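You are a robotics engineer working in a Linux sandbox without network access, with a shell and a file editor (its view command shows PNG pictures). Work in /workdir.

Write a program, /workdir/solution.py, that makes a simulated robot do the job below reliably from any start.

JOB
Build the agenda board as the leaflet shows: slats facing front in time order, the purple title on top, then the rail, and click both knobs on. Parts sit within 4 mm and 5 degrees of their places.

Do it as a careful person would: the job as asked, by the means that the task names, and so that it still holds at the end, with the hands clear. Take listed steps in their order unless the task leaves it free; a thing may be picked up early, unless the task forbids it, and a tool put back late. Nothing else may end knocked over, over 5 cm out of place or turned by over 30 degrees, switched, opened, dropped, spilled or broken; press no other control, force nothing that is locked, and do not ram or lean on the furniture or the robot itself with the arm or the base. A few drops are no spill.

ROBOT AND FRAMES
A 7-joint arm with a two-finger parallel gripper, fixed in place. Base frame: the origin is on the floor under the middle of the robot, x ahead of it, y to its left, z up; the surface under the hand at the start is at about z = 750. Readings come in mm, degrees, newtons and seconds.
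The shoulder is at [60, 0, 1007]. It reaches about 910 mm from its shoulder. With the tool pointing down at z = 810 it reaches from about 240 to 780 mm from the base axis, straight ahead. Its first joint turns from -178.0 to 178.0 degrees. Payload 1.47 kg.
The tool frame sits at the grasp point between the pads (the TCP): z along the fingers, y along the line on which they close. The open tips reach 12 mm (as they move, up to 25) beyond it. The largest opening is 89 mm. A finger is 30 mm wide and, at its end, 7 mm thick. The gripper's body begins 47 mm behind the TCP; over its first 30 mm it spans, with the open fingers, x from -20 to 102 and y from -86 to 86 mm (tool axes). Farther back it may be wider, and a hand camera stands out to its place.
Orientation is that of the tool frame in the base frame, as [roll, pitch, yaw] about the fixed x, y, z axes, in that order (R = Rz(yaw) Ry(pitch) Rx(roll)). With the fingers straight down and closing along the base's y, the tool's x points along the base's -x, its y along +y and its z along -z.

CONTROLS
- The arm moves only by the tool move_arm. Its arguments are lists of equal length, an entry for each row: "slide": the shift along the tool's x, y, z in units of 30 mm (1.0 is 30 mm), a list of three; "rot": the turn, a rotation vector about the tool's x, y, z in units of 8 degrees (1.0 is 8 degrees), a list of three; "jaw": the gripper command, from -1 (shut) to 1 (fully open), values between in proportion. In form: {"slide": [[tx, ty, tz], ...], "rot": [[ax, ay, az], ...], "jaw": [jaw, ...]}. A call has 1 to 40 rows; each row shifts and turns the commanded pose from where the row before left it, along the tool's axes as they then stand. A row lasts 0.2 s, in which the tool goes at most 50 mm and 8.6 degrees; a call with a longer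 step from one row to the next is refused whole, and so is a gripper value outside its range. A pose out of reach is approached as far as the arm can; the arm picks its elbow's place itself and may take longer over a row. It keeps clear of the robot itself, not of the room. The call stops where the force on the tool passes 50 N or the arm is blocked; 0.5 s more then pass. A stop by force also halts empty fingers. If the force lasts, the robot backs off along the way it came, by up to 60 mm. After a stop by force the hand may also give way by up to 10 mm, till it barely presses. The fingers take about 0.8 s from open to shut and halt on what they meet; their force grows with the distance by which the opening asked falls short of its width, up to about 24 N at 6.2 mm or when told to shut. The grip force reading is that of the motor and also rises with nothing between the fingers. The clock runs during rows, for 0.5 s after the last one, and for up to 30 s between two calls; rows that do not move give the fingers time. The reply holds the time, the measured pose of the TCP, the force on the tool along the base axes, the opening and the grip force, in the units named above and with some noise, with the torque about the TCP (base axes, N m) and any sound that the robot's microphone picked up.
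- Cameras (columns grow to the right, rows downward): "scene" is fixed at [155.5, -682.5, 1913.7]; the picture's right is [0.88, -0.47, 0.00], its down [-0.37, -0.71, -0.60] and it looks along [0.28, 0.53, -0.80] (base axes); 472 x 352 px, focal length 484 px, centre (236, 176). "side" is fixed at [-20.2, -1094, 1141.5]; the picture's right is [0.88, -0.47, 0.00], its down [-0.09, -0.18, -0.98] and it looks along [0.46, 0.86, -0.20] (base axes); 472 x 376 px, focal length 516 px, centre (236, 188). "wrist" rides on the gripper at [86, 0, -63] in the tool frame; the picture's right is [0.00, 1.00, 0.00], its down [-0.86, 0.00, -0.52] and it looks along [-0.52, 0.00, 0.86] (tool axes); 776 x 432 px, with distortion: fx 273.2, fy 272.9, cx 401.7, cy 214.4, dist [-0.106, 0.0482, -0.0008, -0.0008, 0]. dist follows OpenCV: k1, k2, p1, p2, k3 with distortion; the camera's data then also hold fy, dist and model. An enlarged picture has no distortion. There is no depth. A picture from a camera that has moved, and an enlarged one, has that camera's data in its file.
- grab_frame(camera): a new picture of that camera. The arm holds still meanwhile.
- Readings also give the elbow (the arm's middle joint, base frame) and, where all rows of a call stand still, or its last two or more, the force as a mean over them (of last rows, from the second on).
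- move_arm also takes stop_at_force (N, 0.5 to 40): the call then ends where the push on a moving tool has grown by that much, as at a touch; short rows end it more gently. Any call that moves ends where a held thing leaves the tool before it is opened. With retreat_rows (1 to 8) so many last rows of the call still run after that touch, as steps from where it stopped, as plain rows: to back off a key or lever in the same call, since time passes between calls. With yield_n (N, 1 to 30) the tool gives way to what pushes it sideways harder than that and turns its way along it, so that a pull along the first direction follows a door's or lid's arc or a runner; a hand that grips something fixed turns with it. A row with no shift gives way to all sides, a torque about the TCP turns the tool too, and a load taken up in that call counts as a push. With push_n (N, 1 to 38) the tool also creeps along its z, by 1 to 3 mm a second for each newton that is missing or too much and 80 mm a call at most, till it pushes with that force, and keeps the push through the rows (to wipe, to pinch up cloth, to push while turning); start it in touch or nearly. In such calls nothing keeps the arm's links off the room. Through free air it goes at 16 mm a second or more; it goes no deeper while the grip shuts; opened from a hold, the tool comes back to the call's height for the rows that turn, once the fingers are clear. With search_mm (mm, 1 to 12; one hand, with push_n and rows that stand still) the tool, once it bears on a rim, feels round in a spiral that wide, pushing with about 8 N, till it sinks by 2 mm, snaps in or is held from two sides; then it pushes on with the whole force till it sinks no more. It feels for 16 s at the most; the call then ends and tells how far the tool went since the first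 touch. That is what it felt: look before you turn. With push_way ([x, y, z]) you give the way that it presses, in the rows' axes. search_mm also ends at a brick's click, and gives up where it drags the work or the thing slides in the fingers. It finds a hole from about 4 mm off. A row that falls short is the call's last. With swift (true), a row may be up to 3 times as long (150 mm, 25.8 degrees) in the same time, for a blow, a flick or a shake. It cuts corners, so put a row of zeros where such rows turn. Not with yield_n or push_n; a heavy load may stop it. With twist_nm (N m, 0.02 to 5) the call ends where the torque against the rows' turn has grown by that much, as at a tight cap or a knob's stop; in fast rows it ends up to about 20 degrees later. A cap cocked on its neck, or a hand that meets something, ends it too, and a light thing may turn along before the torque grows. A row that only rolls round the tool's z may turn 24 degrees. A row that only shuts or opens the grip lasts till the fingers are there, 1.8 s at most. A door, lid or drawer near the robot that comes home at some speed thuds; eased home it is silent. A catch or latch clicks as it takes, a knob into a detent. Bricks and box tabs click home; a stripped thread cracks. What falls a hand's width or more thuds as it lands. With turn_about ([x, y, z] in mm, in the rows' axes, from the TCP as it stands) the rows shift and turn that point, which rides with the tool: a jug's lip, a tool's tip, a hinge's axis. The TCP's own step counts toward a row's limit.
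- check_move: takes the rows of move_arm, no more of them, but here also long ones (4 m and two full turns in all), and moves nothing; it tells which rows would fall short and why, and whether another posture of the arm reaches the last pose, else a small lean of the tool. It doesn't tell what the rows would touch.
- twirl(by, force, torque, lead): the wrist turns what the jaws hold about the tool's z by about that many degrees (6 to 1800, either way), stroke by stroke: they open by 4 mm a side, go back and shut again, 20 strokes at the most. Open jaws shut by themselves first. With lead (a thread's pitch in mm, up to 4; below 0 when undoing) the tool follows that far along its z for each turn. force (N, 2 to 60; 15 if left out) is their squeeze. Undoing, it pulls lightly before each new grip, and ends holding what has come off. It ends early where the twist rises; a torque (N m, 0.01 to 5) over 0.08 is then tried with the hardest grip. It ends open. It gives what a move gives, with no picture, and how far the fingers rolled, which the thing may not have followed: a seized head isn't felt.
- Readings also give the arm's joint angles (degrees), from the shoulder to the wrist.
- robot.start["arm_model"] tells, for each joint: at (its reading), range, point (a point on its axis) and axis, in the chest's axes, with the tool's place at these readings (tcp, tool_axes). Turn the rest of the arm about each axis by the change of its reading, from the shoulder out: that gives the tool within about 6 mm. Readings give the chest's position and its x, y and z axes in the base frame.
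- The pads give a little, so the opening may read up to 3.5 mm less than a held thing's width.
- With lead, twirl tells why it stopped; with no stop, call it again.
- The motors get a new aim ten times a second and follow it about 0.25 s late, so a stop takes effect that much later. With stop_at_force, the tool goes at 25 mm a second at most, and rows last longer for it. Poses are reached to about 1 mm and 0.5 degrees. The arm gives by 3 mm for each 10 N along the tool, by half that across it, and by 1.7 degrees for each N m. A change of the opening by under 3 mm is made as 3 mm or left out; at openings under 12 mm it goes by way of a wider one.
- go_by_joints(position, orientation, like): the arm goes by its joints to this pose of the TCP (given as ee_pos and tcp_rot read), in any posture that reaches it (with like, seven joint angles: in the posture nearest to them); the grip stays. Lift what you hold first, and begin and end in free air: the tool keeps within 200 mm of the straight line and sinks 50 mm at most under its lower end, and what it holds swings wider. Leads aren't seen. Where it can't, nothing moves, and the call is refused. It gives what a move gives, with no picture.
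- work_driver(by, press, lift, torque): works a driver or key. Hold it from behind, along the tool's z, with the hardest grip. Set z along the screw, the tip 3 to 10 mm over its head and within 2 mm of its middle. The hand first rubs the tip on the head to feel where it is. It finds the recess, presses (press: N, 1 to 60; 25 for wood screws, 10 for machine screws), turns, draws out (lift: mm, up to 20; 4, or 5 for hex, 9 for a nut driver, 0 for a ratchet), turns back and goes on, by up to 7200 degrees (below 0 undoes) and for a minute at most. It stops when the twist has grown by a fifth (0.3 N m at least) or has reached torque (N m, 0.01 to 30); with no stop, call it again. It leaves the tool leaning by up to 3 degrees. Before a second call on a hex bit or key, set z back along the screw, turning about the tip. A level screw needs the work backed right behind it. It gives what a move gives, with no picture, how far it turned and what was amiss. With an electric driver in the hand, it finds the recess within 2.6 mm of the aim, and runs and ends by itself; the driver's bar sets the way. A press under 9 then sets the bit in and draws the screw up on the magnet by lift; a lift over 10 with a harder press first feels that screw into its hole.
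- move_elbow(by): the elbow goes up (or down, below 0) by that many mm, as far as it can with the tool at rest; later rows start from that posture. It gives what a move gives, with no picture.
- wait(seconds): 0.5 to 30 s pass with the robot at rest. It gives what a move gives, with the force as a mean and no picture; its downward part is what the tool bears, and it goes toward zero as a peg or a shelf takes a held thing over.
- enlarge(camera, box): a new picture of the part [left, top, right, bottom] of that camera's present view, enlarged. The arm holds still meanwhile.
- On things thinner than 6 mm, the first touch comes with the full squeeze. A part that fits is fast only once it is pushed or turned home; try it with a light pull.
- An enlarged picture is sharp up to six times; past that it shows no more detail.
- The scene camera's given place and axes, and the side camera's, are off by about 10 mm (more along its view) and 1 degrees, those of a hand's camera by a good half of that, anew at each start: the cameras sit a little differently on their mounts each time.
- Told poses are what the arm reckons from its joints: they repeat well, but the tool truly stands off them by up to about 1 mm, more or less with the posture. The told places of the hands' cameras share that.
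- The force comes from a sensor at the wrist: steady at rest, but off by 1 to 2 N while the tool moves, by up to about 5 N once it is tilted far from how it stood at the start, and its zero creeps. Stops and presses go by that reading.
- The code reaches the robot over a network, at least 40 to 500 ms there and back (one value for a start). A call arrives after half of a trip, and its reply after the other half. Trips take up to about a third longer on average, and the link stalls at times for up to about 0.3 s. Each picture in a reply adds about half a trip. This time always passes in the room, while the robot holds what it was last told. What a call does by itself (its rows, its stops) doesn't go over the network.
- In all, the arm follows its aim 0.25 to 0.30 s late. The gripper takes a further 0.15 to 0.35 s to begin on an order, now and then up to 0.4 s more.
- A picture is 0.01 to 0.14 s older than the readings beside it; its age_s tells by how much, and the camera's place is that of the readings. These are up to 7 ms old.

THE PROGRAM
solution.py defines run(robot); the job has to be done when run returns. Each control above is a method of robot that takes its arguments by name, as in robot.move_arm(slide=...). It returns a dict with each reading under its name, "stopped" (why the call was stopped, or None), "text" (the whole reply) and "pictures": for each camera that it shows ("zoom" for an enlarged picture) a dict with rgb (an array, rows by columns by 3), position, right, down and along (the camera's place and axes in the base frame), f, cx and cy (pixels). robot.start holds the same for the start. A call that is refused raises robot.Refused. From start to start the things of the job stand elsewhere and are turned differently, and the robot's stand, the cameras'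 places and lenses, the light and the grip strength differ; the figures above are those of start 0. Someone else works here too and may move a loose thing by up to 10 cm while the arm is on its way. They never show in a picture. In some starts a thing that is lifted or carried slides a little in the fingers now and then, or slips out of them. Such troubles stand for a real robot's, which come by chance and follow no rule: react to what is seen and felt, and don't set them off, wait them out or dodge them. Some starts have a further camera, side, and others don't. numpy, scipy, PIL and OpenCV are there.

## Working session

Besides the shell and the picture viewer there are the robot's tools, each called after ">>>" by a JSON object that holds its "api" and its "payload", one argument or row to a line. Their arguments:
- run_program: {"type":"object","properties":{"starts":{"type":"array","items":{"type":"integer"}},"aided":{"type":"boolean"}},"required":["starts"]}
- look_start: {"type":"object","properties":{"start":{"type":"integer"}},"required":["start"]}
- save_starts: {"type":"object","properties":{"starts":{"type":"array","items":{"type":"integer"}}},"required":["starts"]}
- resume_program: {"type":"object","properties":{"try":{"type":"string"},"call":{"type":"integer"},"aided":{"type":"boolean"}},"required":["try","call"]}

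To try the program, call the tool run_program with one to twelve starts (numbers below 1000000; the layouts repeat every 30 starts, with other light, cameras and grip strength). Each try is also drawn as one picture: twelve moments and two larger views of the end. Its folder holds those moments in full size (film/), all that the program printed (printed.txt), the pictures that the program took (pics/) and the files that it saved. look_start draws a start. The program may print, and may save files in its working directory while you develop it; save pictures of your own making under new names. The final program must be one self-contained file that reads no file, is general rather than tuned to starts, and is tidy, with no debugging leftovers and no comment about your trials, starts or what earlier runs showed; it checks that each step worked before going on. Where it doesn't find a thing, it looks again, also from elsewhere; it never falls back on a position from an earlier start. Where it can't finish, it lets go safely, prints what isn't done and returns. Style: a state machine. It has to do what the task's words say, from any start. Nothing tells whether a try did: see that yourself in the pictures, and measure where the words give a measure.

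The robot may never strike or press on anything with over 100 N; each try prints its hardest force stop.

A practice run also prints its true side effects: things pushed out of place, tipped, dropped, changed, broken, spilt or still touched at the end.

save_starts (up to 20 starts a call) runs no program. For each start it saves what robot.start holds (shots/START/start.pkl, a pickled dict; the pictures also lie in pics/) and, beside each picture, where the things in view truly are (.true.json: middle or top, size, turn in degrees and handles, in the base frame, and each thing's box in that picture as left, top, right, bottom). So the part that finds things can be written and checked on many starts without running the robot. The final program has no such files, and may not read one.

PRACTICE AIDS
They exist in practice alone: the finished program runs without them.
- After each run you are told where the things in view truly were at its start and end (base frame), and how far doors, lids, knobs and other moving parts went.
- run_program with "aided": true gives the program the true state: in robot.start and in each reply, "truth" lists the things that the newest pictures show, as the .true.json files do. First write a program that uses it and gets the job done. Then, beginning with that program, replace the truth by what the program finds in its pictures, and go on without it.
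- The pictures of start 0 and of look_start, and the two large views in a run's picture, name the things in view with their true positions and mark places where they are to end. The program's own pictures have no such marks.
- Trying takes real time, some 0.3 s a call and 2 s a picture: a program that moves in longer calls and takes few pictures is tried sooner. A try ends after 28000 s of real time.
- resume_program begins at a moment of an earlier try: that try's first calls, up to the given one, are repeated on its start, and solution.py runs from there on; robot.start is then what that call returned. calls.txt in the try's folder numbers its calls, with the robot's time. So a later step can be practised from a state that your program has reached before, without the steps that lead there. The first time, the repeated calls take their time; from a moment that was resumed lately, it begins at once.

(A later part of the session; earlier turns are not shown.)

```bash
cd /workdir/dev; python3 scan.py '042_*' | cut -c1-700; n=$(grep -n "TROUBLE PICK" ../runs/042_start154/log.txt | head -1| cut -d: -f1); tail -n +$n ../runs/042_start154/log.txt | grep -E "spot|TROUBLE|sup 0.[6-9]" | cut -c1-170 | head -50
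```

```text
042_start141 elbow5 GAUGE post:L022 d[-1,0,32] r[0,0,0] | CARRY yellow:#156  stopped in row 12: the held thing left the tool; | !!CARRY the arm was stopped on its way | PLAN yellow hop | SET_DOWN yellow:#205 thud stopped in row 4: the held thing left the to | !!SET_DOWN the arm was stopped on its way | PLAN yellow hop | PICK yellow:L173=0.50
042_start150 elbow3 
042_start151 elbow6 GAUGE rail:L084 d[0,0,9] r[0,4,0] | GAUGE rail:L092 d[-2,1,7] r[0,7,0] | INSERT rail:L094 d[-2,0,0] r[0,3,0] | !!INSERT the rail was stopped above its place | GAUGE rail:L096 d[-2,-1,0] r[0,3,0] | !!INSERT the rail was stopped above its place | GAUGE rail:L100 d[1,0,5] r[0,2,0] | GAUGE rail:L101 d[-2,1,0] r[0,4,0] | GAUGE rail:L108 d[0,0,8] r[0,4,0] | GAUGE rail:L116 d[-1,0,8] r[0,4,0] | GAUGE rail:L124 d[0,1,8] r[0,4,0]
042_start152 elbow7 PLAN teal hop
042_start153 elbow11 PLAN blue hop | !!FIND the knob was not found
042_start154 elbow8 GAUGE blue:L032 d[0,1,-4] r[0,0,0] | GAUGE rail:L086 d[0,1,7] r[0,3,0] | PICK knob:L094=0.00 | !!PICK the knob is no longer there | !!FIND the knob was not found | !!FIND the knob was not found | !!FIND the knob was not found | !!DRAG the knob or its place is out of reach | !!FIND the knob was not found | !!FIND the knob was not found | !!FIND the knob was not found | !!DRAG the knob or its place is out of reach | !!DRAG the knob or its place is out of reach | !!FIND the knob was not found | !!FIND the knob was not found | !!FIND the knob was not found
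042_start155 elbow9 !!FIND the knob was not found
042_start156 elbow3 GAUGE red:L066=0.38 | GAUGE red:L067 d[0,0,16] r[0,0,0] | GAUGE red:L068=0.38 | GAUGE rail:L089 d[0,0,7] r[0,4,0]
042_start157 elbow10 
042_start158 elbow8 PLAN teal hop | PLAN yellow hop | !!FIND the orange was not found | PLAN red hop | GAUGE rail:L101 d[0,0,9] r[0,4,0] | PICK knob:L109=0.05 | !!PICK the knob is no longer there | INSERT knob:L117 d[0,0,5] r[0,0,0] | !!FIND the knob was not found
042_start159 elbow9 CHECK rail:L088 d[6,-2,0] r[0,0,0] | !!CHECK the rail doesn't show in its place
042_start160 elbow10 PLAN teal hop | !!INSERT the purple stopped short of its place | !!INSERT the purple stopped short of its place | !!INSERT the purple stopped short of its place | CARRY knob:#356 thud stopped in row 9: the held thing left the to | !!CARRY the arm was stopped on its way | GAUGE knob:L299=0.55 | GAUGE knob:L301=0.55 | GAUGE knob:L396=0.52 | INSERT knob:L399=0.57
!! TROUBLE PICK the knob is no longer there
!! TROUBLE FIND the knob was not found
  spot black (853,-310,0) (763,-187,0) (877,-307,0) (769,-580,0) (799,-520,0) 1.2s
  L098_KNOB sup 0.83 d [-1.81  3.66 -0.05] r [0. 0. 0.] at [ 761.19 -183.34  749.95] r[0. 0. 0.] 0.5s
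  L099_KNOB sup 0.86 d [ 0.23 -1.33 -0.55] r [-0.01 -0.07  0.  ] at [ 761.44 -184.68  749.4 ] r[-0.01 -0.07  0.  ] 0.4s
  L100_KNOB sup 0.62 d [-0.   0.9  0. ] r [ 0.04 -0.   -0.01] at [ 761.13 -185.74  794.2 ] r[ 0.11 -0.07  0.02] 0.5s
  L101_KNOB sup 0.83 d [ 0.    1.01 -0.82] r [0.04 0.   0.  ] at [ 761.13 -185.86  795.02] r[ 0.1  -0.07  0.01] 0.5s
  L102_KNOB sup 0.64 d [-0.43  0.79  0.  ] r [ 0.05  0.   -0.  ] at [ 761.07 -185.76  793.97] r[ 0.07 -0.1   0.07] 0.5s
  L103_KNOB sup 0.83 d [ 0.03 -0.1   0.  ] r [ 0.01 -0.    0.  ] at [666.24 153.08 981.66] r[-0.13 -0.05 -8.65] 0.3s
  L104_RAIL sup 0.85 d [ 0.23  0.16 -0.19] r [-0.   -0.   -0.18] at [585.9  166.9  955.38] r[  0.     0.   170.94] 0.5s
  L105_POST sup 0.74 d [-0.22 -0.34  0.  ] r [ 0. -0. -0.] at [690.36 149.87 757.38] r[  0.     0.   171.12] 0.2s
  L107_KNOB sup 0.91 d [ 1.48  1.19 -0.14] r [ 0.01 -0.02 -0.  ] at [695.25 147.78 963.44] r[  0.02   0.01 171.12] 0.2s
!! TROUBLE FIND the knob was not found
  spot black (865,-313,0) (664,-367,0) (703,98,0) (853,-292,0) (775,-373,0) 1.4s
!! TROUBLE FIND the knob was not found
  spot black (703,95,0) (454,143,0) (661,-364,0) (712,119,0) (610,104,0) 0.4s
  spot black (661,-364,0) (703,95,0) (451,143,0) (841,-280,0) (658,-448,0) 0.0s
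  L110_PLINTH sup 0.98 d [ 0.19 -1.06 -0.08] r [ 0.   -0.04 -0.1 ] at [585.57 167.49 749.99] r[  0.    -0.04 171.02] 0.1s
  L111_PLINTH sup 0.89 d [-0.11 -1.43  0.37] r [-0.04  0.03 -0.06] at [585.95 167.82 750.45] r[ -0.04   0.03 171.06] 0.1s
  L115_KNOB sup 0.62 d [-0.05  0.02  0.2 ] r [0. 0. 0.] at [705.16 103.76 750.41] r[0. 0. 0.] 0.3s
  L117_KNOB sup 0.64 d [ 1.17 -0.45 -0.37] r [0. 0. 0.] at [703.58 102.67 775.25] r[180.   0. 180.] 0.3s
  L119_KNOB sup 0.61 d [1.32 2.49 0.58] r [-0.    0.    0.05] at [694.25 109.72 763.23] r[  0.    82.   -11.49] 0.4s
  L121_KNOB sup 0.68 d [-1.46  2.49 -0.97] r [-0.    0.    3.37] at [700.24  94.49 760.5 ] r[ 0.   82.   68.66] 0.3s
  L122_KNOB sup 0.62 d [ 9.18 -1.67 -0.32] r [ -0.     0.   -20.55] at [699.69  92.66 760.58] r[-0.   82.   59.45] 1.2s
  L131_KNOB sup 0.60 d [-0.22 -0.22 -0.64] r [ 0.   -0.   -0.11] at [711.95 113.89 757.79] r[   0.     82.   -123.59] 0.6s
  L136_KNOB sup 0.89 d [9.73 6.7  0.03] r [ 0.   -0.    2.81] at [688.85 104.36 775.34] r[-180.     35.   -177.19] 0.3s
  L137_KNOB sup 0.94 d [0.14 0.93 0.01] r [-0.   -0.    0.23] at [687.92 104.43 775.35] r[-180.     35.   -176.96] 0.1s
  L139_KNOB sup 0.61 d [ 0.47 -0.3  -1.  ] r [-0.   -0.    0.65] at [696.55  95.67 772.55] r[ 180.     35.   -142.03] 0.3s
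  L140_KNOB sup 0.72 d [  0.03 -12.67  -0.01] r [ 0.   -0.   -1.61] at [703.67 100.18 775.3 ] r[-180.     35.   -101.61] 0.4s
  L141_KNOB sup 0.75 d [ 0.03 -0.07 -0.12] r [ 0.   -0.   -0.15] at [703.64 100.26 775.18] r[-180.     35.   -101.76] 0.3s
  L142_KNOB sup 0.72 d [-8.36 -7.87  0.14] r [-0.   -0.   -7.34] at [709.18  99.11 775.45] r[-180.     35.    -67.34] 0.4s
  L143_KNOB sup 0.70 d [-0.01 -0.05 -0.03] r [-0.    0.   -0.36] at [709.13  99.14 775.42] r[180.   35.  -67.7] 0.2s
  L144_KNOB sup 0.89 d [-6.7  -9.78  0.02] r [ 0.   -0.   -0.67] at [703.08 102.01 775.34] r[180.    35.   -20.67] 0.6s
  L145_KNOB sup 0.94 d [ 0.15 -0.7   0.  ] r [ 0.   -0.   -0.76] at [702.34 102.02 775.34] r[180.    35.   -21.43] 0.2s
  L151_KNOB sup 0.71 d [2.98 0.67 1.5 ] r [0.   0.   1.81] at [707.1  115.45 776.55] r[180.  35.  93.] 0.3s
  L153_KNOB sup 0.61 d [ 2.5  -2.07 -0.79] r [-0.    0.   -0.67] at [700.89 107.19 773.27] r[-180.   35.  128.] 0.4s
  L156_KNOB sup 0.63 d [-0.14 -0.42  1.38] r [0. 0. 0.] at [453.86 142.58 751.38] r[0. 0. 0.] 0.8s
  L157_KNOB sup 0.65 d [ 0.09 -0.78 -1.03] r [0. 0. 0.] at [453.94 141.79 750.35] r[0. 0. 0.] 0.8s
  L158_KNOB sup 0.65 d [-0.06 -1.17  0.2 ] r [0. 0. 0.] at [453.94 141.83 750.2 ] r[0. 0. 0.] 0.7s
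  L159_KNOB sup 0.65 d [ 0.   -0.01  0.03] r [0. 0. 0.] at [453.95 141.82 750.23] r[0. 0. 0.] 0.4s
  L163_KNOB sup 0.73 d [2.83 5.07 0.08] r [-0.   -0.   -9.87] at [444.15 150.28 760.97] r[-0.   82.   -9.87] 0.5s
  L164_KNOB sup 0.80 d [-0.16  0.45  0.38] r [ 0.  -0.   0.6] at [444.04 150.62 761.35] r[-0.   82.   -9.27] 0.5s
  L167_KNOB sup 0.68 d [-0.52 -1.19 -0.3 ] r [0.   0.   2.81] at [453.47 129.51 760.59] r[ 0.   82.   82.81] 0.9s
  L168_KNOB sup 0.75 d [ 0.21 -0.06 -0.4 ] r [ 0.   -0.   -0.08] at [453.54 129.71 760.19] r[ 0.   82.   82.73] 0.5s
  L171_KNOB sup 0.66 d [-5.69  7.08 -1.23] r [ -0.     0.   -12.22] at [467.82 127.54 759.66] r[  0.    82.   147.78] 0.4s
  L172_KNOB sup 0.65 d [-0.    0.01 -0.07] r [-0.    0.   -0.03] at [467.81 127.52 759.6 ] r[  0.    82.   147.75] 0.4s
  L173_KNOB sup 0.64 d [ 0.04  6.49 -0.9 ] r [0.   0.   6.87] at [467.67 142.71 759.99] r[   0.     82.   -153.13] 0.4s
  L174_KNOB sup 0.64 d [-0.52 -0.27 -1.13] r [-0.   -0.    3.61] at [467.62 143.89 758.86] r[  -0.     82.   -149.53] 0.2s
  L175_KNOB sup 0.63 d [ 7.9   8.05 -1.45] r [  0.    -0.   -22.57] at [467.25 139.96 759.44] r[   0.     82.   -142.57] 0.4s
  L176_KNOB sup 0.70 d [-0.47 -0.22 -0.97] r [-0.   -0.   -0.14] at [467.51 140.39 758.48] r[   0.     82.   -142.71] 0.3s
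```

View /workdir/runs/042_start154/film.png

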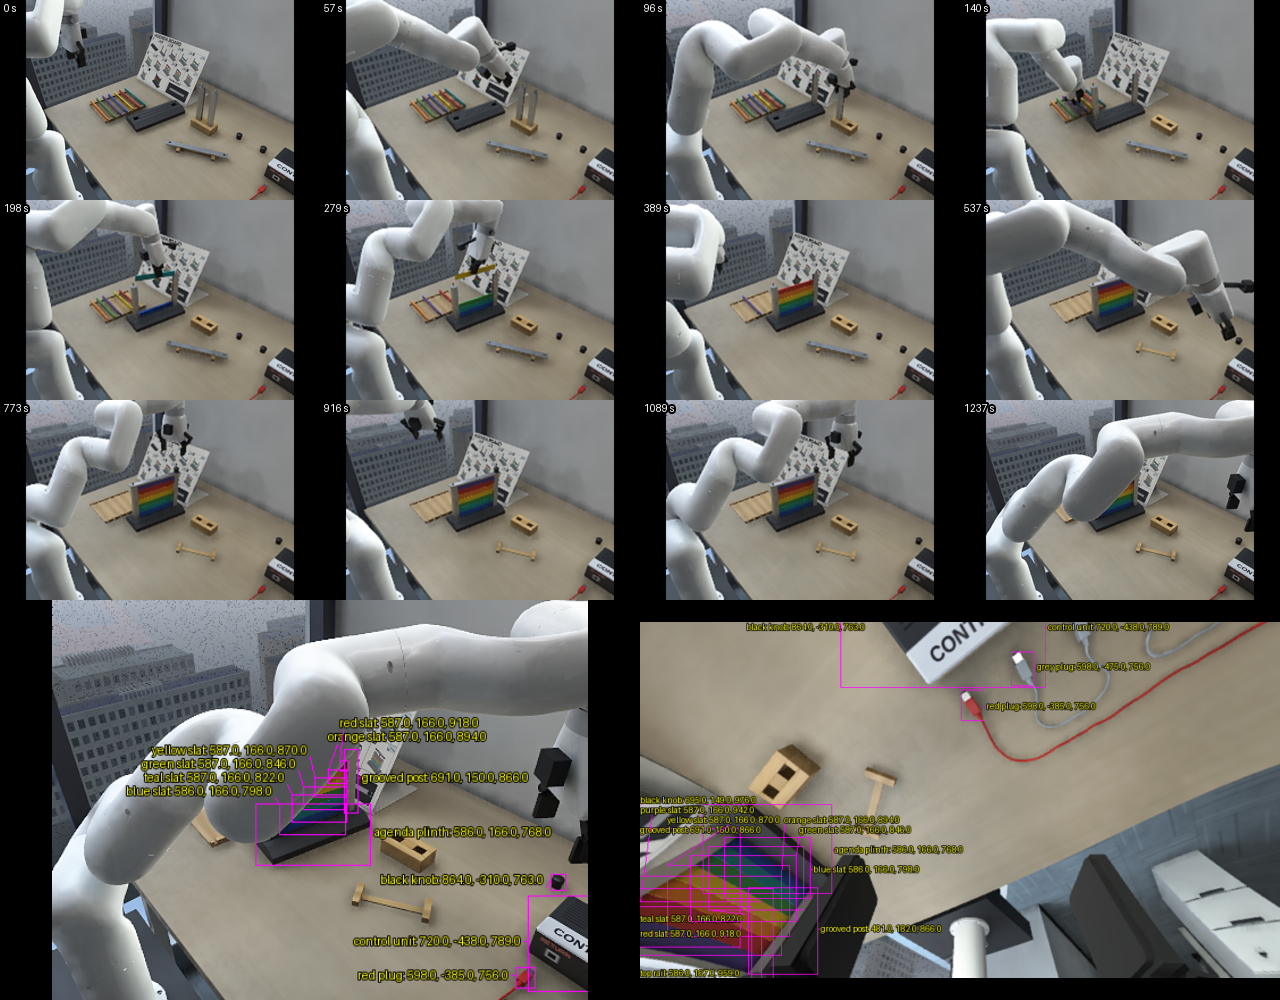

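```bash
cd /workdir; wc -l src/*.py; cat src/a_geometry.py src/b_vision.py
```

```text
   284 src/a_geometry.py
   285 src/b_vision.py
   117 src/c_survey.py
   192 src/d_motion.py
   175 src/e_arm.py
   186 src/f_grasps.py
   927 src/g_builder.py
  2166 total
"""Builds the agenda board: two posts, seven slats, the top rail and two knobs.

Everything is found with the wrist camera: roughly by colour and outline in a plan view of
the table, then exactly by fitting the part's edges in an enlarged picture. A state machine
takes each part through FIND, PICK, CARRY, INSERT and CHECK, and goes back to FIND when a
step did not work. Lengths are mm, angles degrees, poses 4x4 matrices in the base frame.
"""
import contextlib
import enum
import functools
import itertools
from dataclasses import dataclass, replace

import cv2
import numpy as np
from numpy.linalg import inv, norm
from scipy.ndimage import gaussian_filter1d, map_coordinates
from scipy.optimize import least_squares
from scipy.spatial import ConvexHull
from scipy.spatial.transform import Rotation

TABLE = 750.0
UP = np.array([0.0, 0.0, 1.0])
UPRIGHT = np.eye(4)
NOTHING = np.zeros((0, 4, 4))


# ------------------------------------------------------------------------------ geometry

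def pose(position=(0, 0, 0), turn=(0, 0, 0)):
    """A pose from a position and a rotation vector."""
    result = np.eye(4)
    result[:3, :3] = Rotation.from_rotvec(turn, degrees=True).as_matrix()
    result[:3, 3] = position
    return result


def level(x=0.0, y=0.0, z=0.0, yaw=0.0):
    return pose((x, y, z), (0, 0, yaw))


def pitched(angle):
    return pose(turn=(0, angle, 0))


def rolled(angle):
    return pose(turn=(angle, 0, 0))


def nudge(change):
    """A pose from six numbers: three shifts and three turns."""
    return pose(change[:3], change[3:6])


def raised(frame, height):
    return level(z=height) @ frame


def mapped(frame, points):
    return np.asarray(points, float) @ frame[:3, :3].T + frame[:3, 3]


def turn_of(frame):
    return Rotation.from_matrix(frame[:3, :3]).as_rotvec(degrees=True)


def bearing(vector):
    return np.degrees(np.arctan2(vector[1], vector[0]))


def toward(angle):
    return np.array([np.cos(np.radians(angle)), np.sin(np.radians(angle)), 0.0])


def wrapped(angle):
    return (angle + 180.0) % 360.0 - 180.0


def mean_level(frames):
    """The level pose on the table in the middle of those given."""
    mean = np.mean(frames, axis=0)
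    return level(*mean[:2, 3], TABLE, bearing(mean[:3, 0]))


def difference(first, second):
    """Distance and angle between two poses."""
    step = inv(first) @ second
    return norm(step[:3, 3]), norm(turn_of(step))


def unit(vectors):
    return vectors / (norm(vectors, axis=-1, keepdims=True) + 1e-12)


def across(vectors, axes):
    """Unit vectors along the part of `vectors` that is square to the unit vectors `axes`."""
    return unit(vectors - (vectors * axes).sum(axis=-1, keepdims=True) * axes)


def box(x, y, z):
    """A box, as the matrix that maps the cube from -1 to 1 onto these three ranges."""
    ranges = np.array([x, y, z], float)
    result = np.diag([*np.ptp(ranges, axis=1) / 2, 1.0])
    result[:3, 3] = ranges.mean(axis=1)
    return result


def grown(boxes, margin):
    boxes = np.array(boxes)
    boxes[:, :3, :3] *= 1 + margin / norm(boxes[:, :3, :3], axis=1, keepdims=True)
    return boxes


def gaps(moving, fixed, ample=25.0):
    """For each row of moving boxes, its least gap to the fixed ones; `ample` at the most."""
    extents = (np.abs(moving[..., None, :3, :3]).sum(axis=-1) + np.abs(fixed[:, :3, :3]).sum(axis=-1))
    near = (np.abs(moving[..., None, :3, 3] - fixed[:, :3, 3]) < extents + ample).all(axis=-1)
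    rows, columns, partners = np.nonzero(near)
    first, second = moving[rows, columns, :3], fixed[partners, :3]
    edges = np.concatenate([first[..., :3], second[..., :3]], axis=-1)
    sides = unit(edges.transpose(0, 2, 1))
    crossed = np.cross(sides[:, :3, None], sides[:, None, 3:]).reshape(-1, 9, 3)
    axes = unit(np.concatenate([sides, crossed + 1e-6 * sides[:, :1]], axis=1))
    apart = np.abs(axes @ (first - second)[..., 3:])[..., 0] - np.abs(axes @ edges).sum(axis=-1)
    least = np.full(len(moving), ample)
    np.minimum.at(least, rows, apart.max(axis=1, initial=-np.inf))
    return least


def headroom(boxes, fixed, least):
    """The smallest rise, from `least` on, that takes the boxes clear of the fixed ones."""
    rises = least + np.arange(0.0, 200.0, 10.0)
    return rises[(gaps(np.array([raised(boxes, rise) for rise in rises]), fixed) > 5).argmax()]


def behind(boxes, eye, points):
    """Which points are in or behind one of the boxes, as seen from the eye."""
    hidden = np.zeros(len(points), bool)
    for back in map(inv, boxes):
        start, rays = mapped(back, eye)[:, None], back[:3, :3] @ (points - eye).T + 1e-12
        low, high = (-1 - start) / rays, (1 - start) / rays
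        enters = np.maximum(np.minimum(low, high).max(axis=0), 0)
        hidden |= enters < np.minimum(np.maximum(low, high).min(axis=0), 1)
    return hidden


def box_corners(x, y, z):
    return np.array(list(itertools.product(x, y, z)), float)


def lathe_corners(profile, x=0.0, facets=24):
    return np.array([radius * toward(angle) + (x, 0, z) for radius, z in profile
                     for angle in np.arange(facets) * 360.0 / facets])


class Solid:
    """A convex body: its face planes and its edges, each with the normals on both sides."""

    def __init__(self, corners):
        hull = ConvexHull(corners)
        self.corners = corners
        self.planes = np.unique(hull.equations.round(6), axis=0)
        normals = hull.equations[:, :3]
        self.edges = [(*corners[np.delete(hull.simplices[face], k)], normals[face], normals[other])
                      for face, others in enumerate(hull.neighbors)
                      for k, other in enumerate(others)
                      if other > face and normals[face] @ normals[other] < 0.9999]

    def heights(self, points):
        return points @ self.planes[:, :3].T + self.planes[:, 3]

    def hides(self, eye, points):
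        """Which points lie behind the body, as seen from the eye."""
        near, far = self.heights(eye) + 0.1, self.heights(points) + 0.1
        crossing = near / np.where(near == far, 1e-9, near - far)
        enters = np.where((near > 0) & (far <= 0), crossing, 0.0).max(axis=1)
        leaves = np.where((near <= 0) & (far > 0), crossing, 1.0).min(axis=1)
        return (enters < leaves) & ~((near > 0) & (far > 0)).any(axis=1)


class Shape:
    """Convex bodies joined to one part, with sample points along the edges that may show."""

    def __init__(self, bodies, lines=(), spacing=4.0, creases=True):
        self.solids = [Solid(corners) for corners in bodies]
        self.corners = np.vstack(bodies)
        self.low, self.high = self.corners.min(axis=0), self.corners.max(axis=0)
        self.middle = (self.low + self.high) / 2
        self.boxes = np.array([box(*zip(body.min(axis=0), body.max(axis=0))) for body in bodies])
        self.creases = creases
        groups = [self._sample(lines, spacing)] if lines else []
        for solid in self.solids:
            samples = self._sample(solid.edges, spacing)
            for other in self.solids:
                if other is not solid:
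                    samples = samples[other.heights(samples[:, 0]).max(axis=1) > 0.05]
            groups.append(samples)
        self.points, self.tangents, self.left, self.right = np.vstack(groups).transpose(1, 0, 2)

    @staticmethod
    def _sample(edges, spacing):
        samples = []
        for start, end, left, right in edges:
            length = norm(end - start)
            count = max(1, int(length / spacing), min(8, int(length / 0.8)) if length > 4 else 0)
            for share in (np.arange(count) + 1) / (count + 1):
                samples.append([start + share * (end - start), (end - start) / length, left, right])
        return np.array(samples)

    def showing(self, eye):
        """Which samples lie on the outline or on a clearly seen crease."""
        rays = eye - self.points
        rays /= norm(rays, axis=1, keepdims=True)
        left, right = (rays * self.left).sum(axis=1), (rays * self.right).sum(axis=1)
        shown = (left > 0) != (right > 0)
        if self.creases:
            sharp = (self.left * self.right).sum(axis=1) < 0.5
            shown |= sharp & (np.minimum(left, right) > 0.15)
        for solid in self.solids:
            shown[shown] &= ~solid.hides(eye, self.points[shown])
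        return shown

    def stance(self, attitude):
        """The pose in which the shape lies on the ground in that attitude, over the origin."""
        x, y, _ = mapped(attitude, self.middle)
        return level(-x, -y, -mapped(attitude, self.corners)[:, 2].min()) @ attitude

    def centre(self, at):
        """The level pose in the middle of the shape at `at`, x along its longest level extent."""
        extents = at[:2, :3] * (self.high - self.low)
        return level(*mapped(at, self.middle), bearing(extents[:, norm(extents, axis=0).argmax()]))

    def heights(self, at):
        """The lowest and the highest level of the shape at `at`."""
        levels = mapped(at, self.corners)[:, 2]
        return levels.min(), levels.max()


# ------------------------------------------------------------------------------- the kit
# Each part has its origin in the middle of its underside, x along it and its front at -y.

PLINTH_HEIGHT = 36.0
SOCKET_X, SOCKET_FLOOR = 106.0, 7.5
POST_HEIGHT, PIN_HEIGHT, PIN_X = 198.0, 18.0, -4.0
POST_TOP = SOCKET_FLOOR + POST_HEIGHT
HOLE_X = SOCKET_X - PIN_X
POST_SEATS = [level(SOCKET_X, 0, SOCKET_FLOOR, 180), level(-SOCKET_X, 0, SOCKET_FLOOR, 0)]
SLAT_HEIGHT, RAIL_HEIGHT, KNOB_HEIGHT = 24.0, 8.0, 26.0
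BLOCK_SOCKET_X, HOLDER_FLOOR, SLOT_DEPTH, REST_HEIGHT = 30.0, 6.0, 9.0, 14.0

# The slats from the bottom up, as the leaflet shows them, with the range of their hues when
# the table's colour is taken for white.
SLAT_HUES = {"blue": (212, 234), "teal": (172, 208), "green": (85, 170), "yellow": (42, 72),
             "orange": (15, 39), "red": (-20, 13), "purple": (236, 285)}


def groove_lip(side):
    section = [(2.9, 0), (9, 0), (9, POST_HEIGHT), (5.9, POST_HEIGHT), (2.9, POST_HEIGHT - 6)]
    return np.array([(x, side * y, z) for x in (5, 12) for y, z in section], float)


def hole_rim(x, radius, z):
    ring = lathe_corners([(radius, z)], x)
    return [(start, end, UP, -UP) for start, end in zip(ring, np.roll(ring, 1, axis=0))]


PLINTH = Shape([np.vstack([box_corners((-135, 135), (-55, 55), (2.7, 20)),
                           box_corners((-135, 135), (-28, 28), (PLINTH_HEIGHT,))])], creases=False)
POST = Shape([box_corners((-12, 5), (-9, 9), (0, POST_HEIGHT)), groove_lip(1), groove_lip(-1),
              lathe_corners([(4, POST_HEIGHT), (4, POST_HEIGHT + 13),
                             (2, POST_HEIGHT + PIN_HEIGHT)], PIN_X, 12)], spacing=5.0)
SLAT = Shape([box_corners((-100, 100), (-2.5, 2.5), (0, SLAT_HEIGHT))])
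RAIL = Shape([box_corners((-124, 124), (-11, 11), (0, RAIL_HEIGHT))],
             hole_rim(HOLE_X, 5.2, RAIL_HEIGHT) + hole_rim(-HOLE_X, 5.2, RAIL_HEIGHT))
KNOB = Shape([lathe_corners([(11, 0), (11, 14)]),
              lathe_corners([(11, 13), (12.5, 16), (12.5, 21), (7, KNOB_HEIGHT)])], creases=False)

# Where the print is on a front face: its half length, the face's depth, and its range of heights.
PLINTH_FACE, SLAT_FACE = (80, PLINTH.high[1], (4, 16)), (70, SLAT.high[1], (6, 18))

FLAT_SLATS = [SLAT.stance(rolled(angle)) for angle in (90, -90)]
UPENDED_SLAT = SLAT.stance(rolled(180))
LYING_POSTS = [POST.stance(pitched(90) @ level(yaw=angle)) for angle in (0, 90, 180, 270)]
LYING_KNOB, TIPPED_KNOB, UPENDED_KNOB = [KNOB.stance(pitched(angle)) for angle in (82, 145, 180)]


# -------------------------------------------------------------------------------- vision

class Picture:
    """A wrist camera picture. `mount` corrects the told camera pose; `hand` masks the fingers."""

    def __init__(self, data, mount, hand=()):
        self.rgb = np.ascontiguousarray(data["rgb"])
        self.told = np.eye(4)
        axes = np.column_stack([data["right"], data["down"], data["along"]])
        self.told[:3, :3] = Rotation.from_matrix(axes).as_matrix()
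        self.told[:3, 3] = data["position"]
        self.camera = self.told @ mount
        self.focal = np.array([data["f"], data.get("fy", data["f"])])
        self.centre = np.array([data["cx"], data["cy"]]) - 0.5
        self.distortion = data.get("dist")
        self.size = np.array(self.rgb.shape[1::-1])
        self.hand = list(hand)
        self.tones = cv2.GaussianBlur(np.log(self.rgb.astype(np.float32) + 25), (0, 0), 0.8)

    def project(self, points):
        """Pixels of points in the camera's frame; what is out of view lands outside."""
        plane = np.clip(points[..., :2] / np.maximum(points[..., 2:], 1e-3), -3, 3)
        if self.distortion is not None:
            k1, k2, p1, p2 = self.distortion[:4]
            x, y = plane[..., 0], plane[..., 1]
            r2 = x * x + y * y
            gain = 1 + k1 * r2 + k2 * r2 * r2
            plane = np.stack([x * gain + 2 * p1 * x * y + p2 * (r2 + 2 * x * x),
                              y * gain + 2 * p2 * x * y + p1 * (r2 + 2 * y * y)], axis=-1)
        return plane * self.focal + self.centre

    def inside(self, pixels, border=2.0):
        return ((pixels > border) & (pixels < self.size - 1 - border)).all(axis=-1)

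    def covered(self, points, others=()):
        """Which base-frame points are behind the hand or behind other boxes."""
        return behind([*self.hand, *others], self.camera[:3, 3], points)

    def sample(self, image, points, others=()):
        """The image's values at a grid of base-frame points, and where these are in view."""
        pixels = self.project(mapped(inv(self.camera), points)).astype(np.float32)
        seen = self.inside(pixels)
        seen[seen] = ~self.covered(points[seen], others)
        return cv2.remap(image, pixels[..., 0], pixels[..., 1], cv2.INTER_LINEAR), seen


def face_grid(frame, xs, ys, zs):
    """A two-dimensional grid of points on a face; one of the three ranges is a single value."""
    grid = np.stack(np.meshgrid(xs, ys, zs, indexing="ij"), axis=-1).squeeze()
    return mapped(frame, grid)


class Sight:
    """The edges of one shape that one picture should show when the shape is near `frame`."""

    def __init__(self, picture, shape, frame, others=()):
        self.picture = picture
        shown = shape.showing(mapped(inv(frame), picture.camera[:3, 3]))
        points = mapped(frame, shape.points[shown])
        pixels = picture.project(mapped(inv(picture.camera), points))
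        shown[shown] = picture.inside(pixels, 4) & ~picture.covered(points, others)
        self.points, self.tangents = shape.points[shown], shape.tangents[shown]
        ways = np.abs(self.tangents).argmax(axis=1)
        self.weights = 1 / np.sqrt(np.bincount(ways, minlength=3)[ways] + 4)
        size = shape.high - shape.low
        self.lengthwise = size[ways] > 2 * np.median(size)

    def pixels(self, relative):
        """Where the samples fall, the edges' normals there, and the pixels per mm."""
        points = mapped(relative, self.points)
        pixels = self.picture.project(points)
        along = self.picture.project(points + 0.01 * self.tangents @ relative[:3, :3].T) - pixels
        along /= norm(along, axis=1, keepdims=True) + 1e-12
        return pixels, along[:, ::-1] * (1, -1), self.picture.focal[0] / np.median(points[:, 2])

    def edges(self, relative, reach):
        """The picture's best edge within `reach` mm of each sample, and whether there is one."""
        pixels, normals, scale = self.pixels(relative)
        reach = np.clip(reach * scale, 2.5, 30)
        steps = np.arange(-reach - 1, reach + 1.01, 0.5)
        along = normals[:, ::-1] * (1, -1)
        grid = (pixels[:, None, None] + steps[:, None, None] * normals[:, None, None]
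                + np.arange(-2, 3)[:, None] * along[:, None, None])
        profile = np.stack([map_coordinates(self.picture.tones[..., channel],
                                            [grid[..., 1], grid[..., 0]], order=1, mode="nearest")
                            for channel in range(3)], axis=-1).mean(axis=2)
        slope = norm(profile[:, 2:] - profile[:, :-2], axis=-1)
        before, peak, after, steps = slope[:, :-2], slope[:, 1:-1], slope[:, 2:], steps[2:-2]
        merit = ((peak >= before) & (peak >= after)) * np.sqrt(peak) * np.exp(-(steps / reach) ** 2)
        best = np.arange(len(merit)), merit.argmax(axis=1)
        bend = np.minimum(before[best] - 2 * peak[best] + after[best], -1e-9)
        offsets = steps[best[1]] + np.clip(0.25 * (before[best] - after[best]) / bend, -0.5, 0.5)
        clear = (merit[best] > 0) & (peak[best] > 0.025)
        return pixels + offsets[:, None] * normals, normals, clear, scale

    def hits(self, relative):
        """Which samples lie on an edge of the picture."""
        found, normals, clear, scale = self.edges(relative, 1.2)
        misses = np.abs(((self.pixels(relative)[0] - found) * normals).sum(axis=1))
        return clear & (misses < max(1.2, 0.4 * scale))

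    def contrast(self, relative, look):
        """How much the image `look` differs between the two sides of the edges."""
        if len(self.points) < 12:
            return 0.0
        pixels, normals, scale = self.pixels(relative)
        first, second = [map_coordinates(look, (pixels + side * scale * normals).T[::-1], order=1)
                         for side in (2, -2)]
        return np.abs(first - second).mean()

    def scores(self, relatives, step, tones):
        """How well each of many poses puts the samples on edges of `tones`, to `step` mm."""
        _, normals, scale = self.pixels(relatives[len(relatives) // 2])
        blur = max(1.0, 0.45 * step * scale)
        soft = cv2.GaussianBlur(tones, (0, 0), blur).reshape(*tones.shape[:2], -1)
        dy, dx = np.gradient(soft * blur, axis=(0, 1))
        tensor = np.stack([dx * dx, 2 * dx * dy, dy * dy], axis=-1).sum(axis=2)
        keep = np.linspace(0, len(normals) - 1, min(160, len(normals))).astype(int)
        nx, ny = normals[keep].T
        across, lengthwise = np.c_[nx * nx, nx * ny, ny * ny], np.c_[ny * ny, -nx * ny, nx * nx]
        scores = []
        for batch in np.array_split(relatives, len(relatives) // 2000 + 1):
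            points = self.points[keep] @ batch[:, :3, :3].transpose(0, 2, 1) + batch[:, None, :3, 3]
            pixels = self.picture.project(points)
            column, row = np.clip(np.rint(pixels), 0, self.picture.size - 1).astype(int).T
            local = tensor[row.T, column.T]
            strength = np.sqrt(np.maximum((local * (across - 2 * lengthwise)).sum(axis=-1), 0))
            scores.append(np.average(self.picture.inside(pixels) * strength / (strength + 0.04),
                                     axis=1, weights=self.weights[keep]))
        return np.concatenate(scores)


def support_of(sights, relatives):
    """From 0 to 1: how well the pictures confirm both the long edges and the ends."""
    if not sights:
        return 0.0
    hits = np.concatenate([sight.hits(relative) for sight, relative in zip(sights, relatives)])
    lengthwise = np.concatenate([sight.lengthwise for sight in sights])
    sides, ends = [hits[group].mean() if group.sum() > 4 else hits.mean()
                   for group in (lengthwise, ~lengthwise)]
    return np.sqrt(sides * (0.1 + 0.9 * ends))


def refine(sights, relatives, sigma, start=None, reaches=(2.5, 1.5, 1.0, 0.6, 0.4)):
    """Robust least squares: the parameters for which `relatives(parameters)`, the poses of
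    the sights' shapes in their cameras, fit the pictures. `sigma` is their prior spread."""
    sigma = np.maximum(sigma, 1e-6)
    values = np.zeros(len(sigma)) if start is None else np.array(start, float)
    free = np.flatnonzero(sigma > 1e-5)
    for reach in reaches:
        found = [sight.edges(relative, reach) for sight, relative in zip(sights, relatives(values))]

        def misses(trial):
            return np.concatenate([
                ((sight.picture.project(mapped(relative, sight.points)) - pixels) * normals)
                .sum(axis=1)[clear]
                for sight, relative, (pixels, normals, clear, _)
                in zip(sights, relatives(trial), found)])

        slack = np.concatenate([np.full(clear.sum(), max(0.6, 0.3 * reach * scale))
                                for _, _, clear, scale in found])
        now = misses(values)
        slopes = np.column_stack([(misses(values + 0.01 * np.eye(len(values))[k]) - now) / 0.01
                                  for k in free])
        for _ in range(4):
            weights = 0.5 / (1 + (now / slack) ** 2) ** 2
            normal = slopes.T @ (slopes * weights[:, None]) + np.diag(sigma[free] ** -2)
            values[free] -= np.linalg.solve(
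                normal, slopes.T @ (weights * now) + values[free] / sigma[free] ** 2)
            now = misses(values)
    return values


def likely_changes(sights, pivot, lever, span, tones, count):
    """Searches a grid of changes of pose for the best few that are far apart. Yields each with
    the grid's step; where the span is small, no change at all comes first."""
    squares = mapped(lever, sights[0].points) ** 2
    radii = np.sqrt(np.percentile(squares.sum(axis=1, keepdims=True) - squares, 80, axis=0))
    travel = np.array(span) * np.r_[1, 1, 1, np.radians(radii)]
    step = 1.2
    if travel.max() < 7:
        yield np.zeros(6), step
    while np.prod(2 * np.ceil(travel / step) + 1) > 16000:
        step *= 1.1
    changes = np.array(list(itertools.product(*[
        np.linspace(-reach, reach, 2 * int(np.ceil(way / step)) + 1)
        for reach, way in zip(span, travel)])))
    trials = np.tile(np.eye(4), (len(changes), 1, 1))
    trials[:, :3, :3] = Rotation.from_rotvec(changes[:, 3:], degrees=True).as_matrix()
    trials[:, :3, 3] = changes[:, :3]
    scores = sum(sight.scores(inv(sight.picture.camera) @ pivot @ trials @ lever, step,
                              tones(sight.picture)) for sight in sights)
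    for _ in range(count):
        if scores.max() >= 0:
            best = changes[scores.argmax()]
            scores[np.abs((changes - best) * travel / np.maximum(span, 1e-9)).max(axis=1) < 2.5 * step] = -1
            yield best, step


def locate(pictures, shape, guess, span, sigma, others=(), pivot=None, tones=None):
    """The shape's pose near `guess`, and the share of its edges that the pictures confirm.

    Both `span` (how far to search) and `sigma` (how freely to fit) give three shifts and three
    turns in the axes of `pivot`, by default the shape's own at its middle. `tones` may turn a
    picture into an image in which only this shape stands out."""
    if pivot is None:
        pivot = guess @ pose(shape.middle)
    lever = inv(pivot) @ guess

    def sights_at(frame):
        sights = [Sight(picture, shape, frame, others) for picture in pictures]
        return [sight for sight in sights if len(sight.points) >= 12]

    def relatives(change):
        return [inv(sight.picture.camera) @ pivot @ nudge(change) @ lever for sight in sights]

    best, sights = (guess, 0.0), sights_at(guess)
    for values, step in sights and likely_changes(
            sights, pivot, lever, span, tones or (lambda picture: picture.tones), 1 if tones else 3):
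        for reaches in ((1.5 * step, step, 1.0), (1.0, 0.6, 0.4)):
            sights = sights_at(pivot @ nudge(values) @ lever)
            if sights:
                values = refine(sights, relatives, sigma, values, reaches)
        support = support_of(sights, relatives(values))
        if support > best[1] + 0.03:
            best = pivot @ nudge(values) @ lever, support
        if support > 0.92:
            break
    return best


def calibrate(pictures, sightings, others):
    """From the plinth's poses as fitted in each picture: the correction of the camera's mount
    under which all pictures show one plinth, the pose of that, and its support. Each told pose
    may also stray a little on its own."""
    plinth = mean_level(sightings)
    sigma = np.r_[6, 6, 6, 0.5, 0.5, 0.5, 8, 8, 0.4, 0.01, 0.01, 3,
                  np.tile([0.45, 0.45, 0.45, 0.15, 0.15, 0.15], len(pictures))]

    def relatives(values):
        return [inv(picture.told @ nudge(stray) @ nudge(values[:6])) @ plinth @ nudge(values[6:12])
                for picture, stray in zip(pictures, values[12:].reshape(-1, 6))]

    def corners(poses):
        return np.ravel([picture.project(mapped(relative, PLINTH.corners))
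                         for picture, relative in zip(pictures, poses)])

    seen = corners([inv(picture.camera) @ at for picture, at in zip(pictures, sightings)])
    values = least_squares(lambda trial: np.r_[corners(relatives(trial)) - seen, trial / sigma],
                           np.zeros(len(sigma)), loss="soft_l1", x_scale=sigma).x
    for reaches in ((4, 3, 2), (1.5, 1.0, 0.6, 0.6)):
        sights = [Sight(picture, PLINTH, picture.camera @ relative, others)
                  for picture, relative in zip(pictures, relatives(values))]
        values = refine(sights, relatives, sigma, values, reaches)
    return nudge(values[:6]), plinth @ nudge(values[6:12]), support_of(sights, relatives(values))


def print_marks(picture, frame, half_length, half_depth, heights):
    """How much each spot on the front face of the thing at `frame` stands out, and which show."""
    facing = unit(mapped(inv(frame), picture.camera[:3, 3]) + (0, half_depth, 0))[1] < -0.12
    grid = face_grid(frame, np.arange(-half_length, half_length, 0.4), [-half_depth],
                     np.arange(*heights, 0.4))
    tones, seen = picture.sample(picture.tones, grid)
    return norm(tones - cv2.blur(tones, (1, 25)), axis=-1), seen & facing


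def print_contrast(picture, *face):
    """How strongly a front face is lettered; 0 if it doesn't show."""
    marks, seen = print_marks(picture, *face)
    return np.percentile(marks[seen], 90) if seen.mean() > 0.5 else 0.0


def print_pattern(picture, at):
    """How the print is spread along the front of a slat at that pose, as a unit vector."""
    marks, seen = print_marks(picture, at, 85, SLAT.high[1], (10, 18))
    pattern = gaussian_filter1d((marks * seen).mean(axis=1), 4)
    return unit(pattern - pattern.mean())


def lettering(pictures, at, face=SLAT_FACE, faintest=0.08):
    """From 1 if the front of a part at that pose shows print to -1 if it is blank; 0 if unseen."""
    contrast = max(print_contrast(picture, at, *face) for picture in pictures)
    return np.tanh((contrast - faintest) / 0.02) if contrast else 0.0
```

```bash
cd /workdir; cat src/c_survey.py
```

```text
# -------------------------------------------------------------------------------- survey

def ramp(values, low, high):
    return np.clip((values - low) / (high - low), 0, 1).astype(np.float32)


def look_of(rgb, table, look):
    """How much each pixel has the look, from 0 to 1, judged against the table's colour. A look
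    is a slat's name, "wood", "metal", "dark", "black", or "any" for all but the table."""
    soft = cv2.GaussianBlur(rgb.astype(np.float32), (0, 0), 0.7)
    if look in SLAT_HUES:
        hue, saturation, value = cv2.split(cv2.cvtColor(soft / np.float32(table), cv2.COLOR_RGB2HSV))
        low, high = SLAT_HUES[look]
        least = {"green": 0.22, "purple": 0.28, "teal": 0.33}.get(look, 0.42)
        return (ramp(np.abs(wrapped(hue - (low + high) / 2)) - (high - low) / 2, 3, -3)
                * ramp(saturation, least - 0.07, least + 0.07) * ramp(value, 0.12, 0.3))
    red, green, blue = cv2.split(np.log((soft + 8) / np.float32(table + 8)))
    warm, bright = red - blue, (red + green + blue) / 3
    plain = ramp(np.abs(green - (red + blue) / 2), 0.25, 0.15)
    if look == "wood":
        return ramp(warm, 0.08, 0.25) * ramp(warm, 1.1, 0.8) * plain
    if look == "metal":
        return ramp(warm, -0.06, -0.22) * ramp(warm, -0.9, -0.7) * ramp(bright, -0.9, -0.6) * plain
    if look == "dark":
        return ramp(bright, -0.25, -0.6) * ramp(warm, 0.0, -0.15) * plain
    if look == "black":
        return ramp(bright, -0.55, -0.95) * ramp(warm, 0.35, 0.15)
    return np.maximum(ramp(np.abs(warm), 0.1, 0.22), ramp(bright, -0.6, -0.9))


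class Survey:
    """Plan views of the table from wide pictures, in which things are spotted by their look."""

    CELL = 3.0
    XS, YS = np.arange(220.0, 920.0, CELL), np.arange(-580.0, 860.0, CELL)

    def __init__(self, pictures, others=()):
        self.pictures, self.others = pictures, others
        self.plan = functools.cache(self._plan)
        self.colours = [self._table_colour(picture) for picture in pictures]
        self.colour = np.mean(self.colours, axis=0)
        taken, known = self.plan("any", TABLE)
        self.bare = (taken < 0.5) & (known > 0)
        self.edge = self.YS[self.bare.sum(axis=0) * self.CELL > 110].max(initial=0.0)

    def _grid(self, z):
        return face_grid(np.eye(4), self.XS, self.YS, [z])

    def _table_colour(self, picture):
        """The commonest warm tint on the table's plane."""
        rgb, seen = picture.sample(picture.rgb, self._grid(TABLE)[::4, self.YS < 500][:, ::4])
        warm = np.log((rgb[seen, 0] + 8.0) / (rgb[seen, 2] + 8.0))
        return np.median(rgb[seen][warm >= np.percentile(warm, 40)], axis=0)

    def _plan(self, look, z):
        """How much each cell at that height has the look, and whether it was seen. A slat's
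        colour counts in any picture, all else only where all that show the cell agree."""
        views = [picture.sample(look_of(picture.rgb, colour, look), self._grid(z), self.others)
                 for picture, colour in zip(self.pictures, self.colours)]
        looks, seen = map(np.array, zip(*views))
        merged = (looks * seen).max(axis=0) if look in SLAT_HUES else np.where(seen, looks, 1).min(axis=0)
        return np.float32(merged * seen.any(axis=0)), np.float32(seen.any(axis=0))

    def spot(self, look, z, length, width, gap, rim, near=None):
        """Level poses on the table of patches of that look, height and size, the best first.
        From `gap` mm outside the patch, a rim has to look different. Patches count the more,
        the closer they are to the pose `near`."""
        alike, known = self.plan(look, z)
        other = known - (alike if look in SLAT_HUES else self.plan("any", z)[0])
        away = 0.0 if near is None else norm(self._grid(z)[..., :2] - near[:2, 3], axis=-1)
        likely = np.float32((self.YS < self.edge) / (1 + (away / 300) ** 2))
        layers = np.dstack([alike * likely, known, other])
        boxes = [tuple(2 * int((side / 2 + grown) / self.CELL) + 1 for side in (length, width))
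                 for grown in (0, gap, gap + rim)]
        inner, between, outer = np.prod(boxes, axis=1)
        middle, apart = np.array(alike.shape) / 2, max(0.4 * length, 24)
        patches = []
        step = 180.0 if length == width else np.degrees(max(10.0, width / 3) / length)
        for yaw in np.arange(0.0, 180.0, step):
            axes = level(yaw=yaw)[:2, :2]
            half = (middle @ np.abs(axes)).astype(int)
            warp = np.c_[axes, middle - axes @ half]
            turned = cv2.warpAffine(layers, warp[::-1], tuple(2 * half),
                                    flags=cv2.INTER_LINEAR | cv2.WARP_INVERSE_MAP)
            sums = [cv2.boxFilter(turned, -1, box, normalize=False) for box in boxes]
            inside, around = sums[0] / inner, (sums[2] - sums[1]) / (outer - between)
            scores = (inside[..., 0] / np.maximum(inside[..., 1], 0.8)
                      * (around[..., 2] / np.maximum(around[..., 1], 0.8)) ** 3)
            for _ in range(6):
                _, score, _, cell = cv2.minMaxLoc(scores)
                cv2.circle(scores, cell, int(apart / self.CELL), 0, -1)
                x, y = warp @ (*cell, 1) * self.CELL + (self.XS[0], self.YS[0])
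                patches.append((score, level(x, y, TABLE, yaw)))
        distinct = []
        for score, at in sorted(patches, key=lambda patch: -patch[0]):
            if score > 0.06 and all(difference(at, other)[0] > apart for other in distinct):
                distinct.append(at)
        return distinct

    def clearance(self, points):
        """How far the points are from whatever is not bare table."""
        bare = cv2.medianBlur(np.uint8(self.bare), 3)
        distances = cv2.distanceTransform(np.pad(bare, 1), cv2.DIST_L2, 3)[1:-1, 1:-1] * self.CELL
        cells = (points[..., :2] - (self.XS[0], self.YS[0])) / self.CELL
        return map_coordinates(distances, np.moveaxis(cells, -1, 0), order=1)

    def clutter(self, points):
        """Boxes for whatever stands around the points of a part, the part itself left out."""
        levels = np.array([10, 24, 40, 60, 80])
        solid = np.cumprod([self.plan("any", TABLE + z)[0][::3, ::3] > 0.5 for z in levels], axis=0)
        grid, heights = self._grid(TABLE)[::3, ::3], (solid.T * levels).max(axis=-1).T
        away = norm(grid[:, :, None, :2] - points[:, :2], axis=-1).min(axis=-1)
        chosen = (heights > 0) & (away > 16) & (away < 130)
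        return np.array([pose(foot) @ box((-4, 4), (-4, 4), (0, height))
                         for foot, height in zip(grid[chosen], heights[chosen])]).reshape(-1, 4, 4)
```

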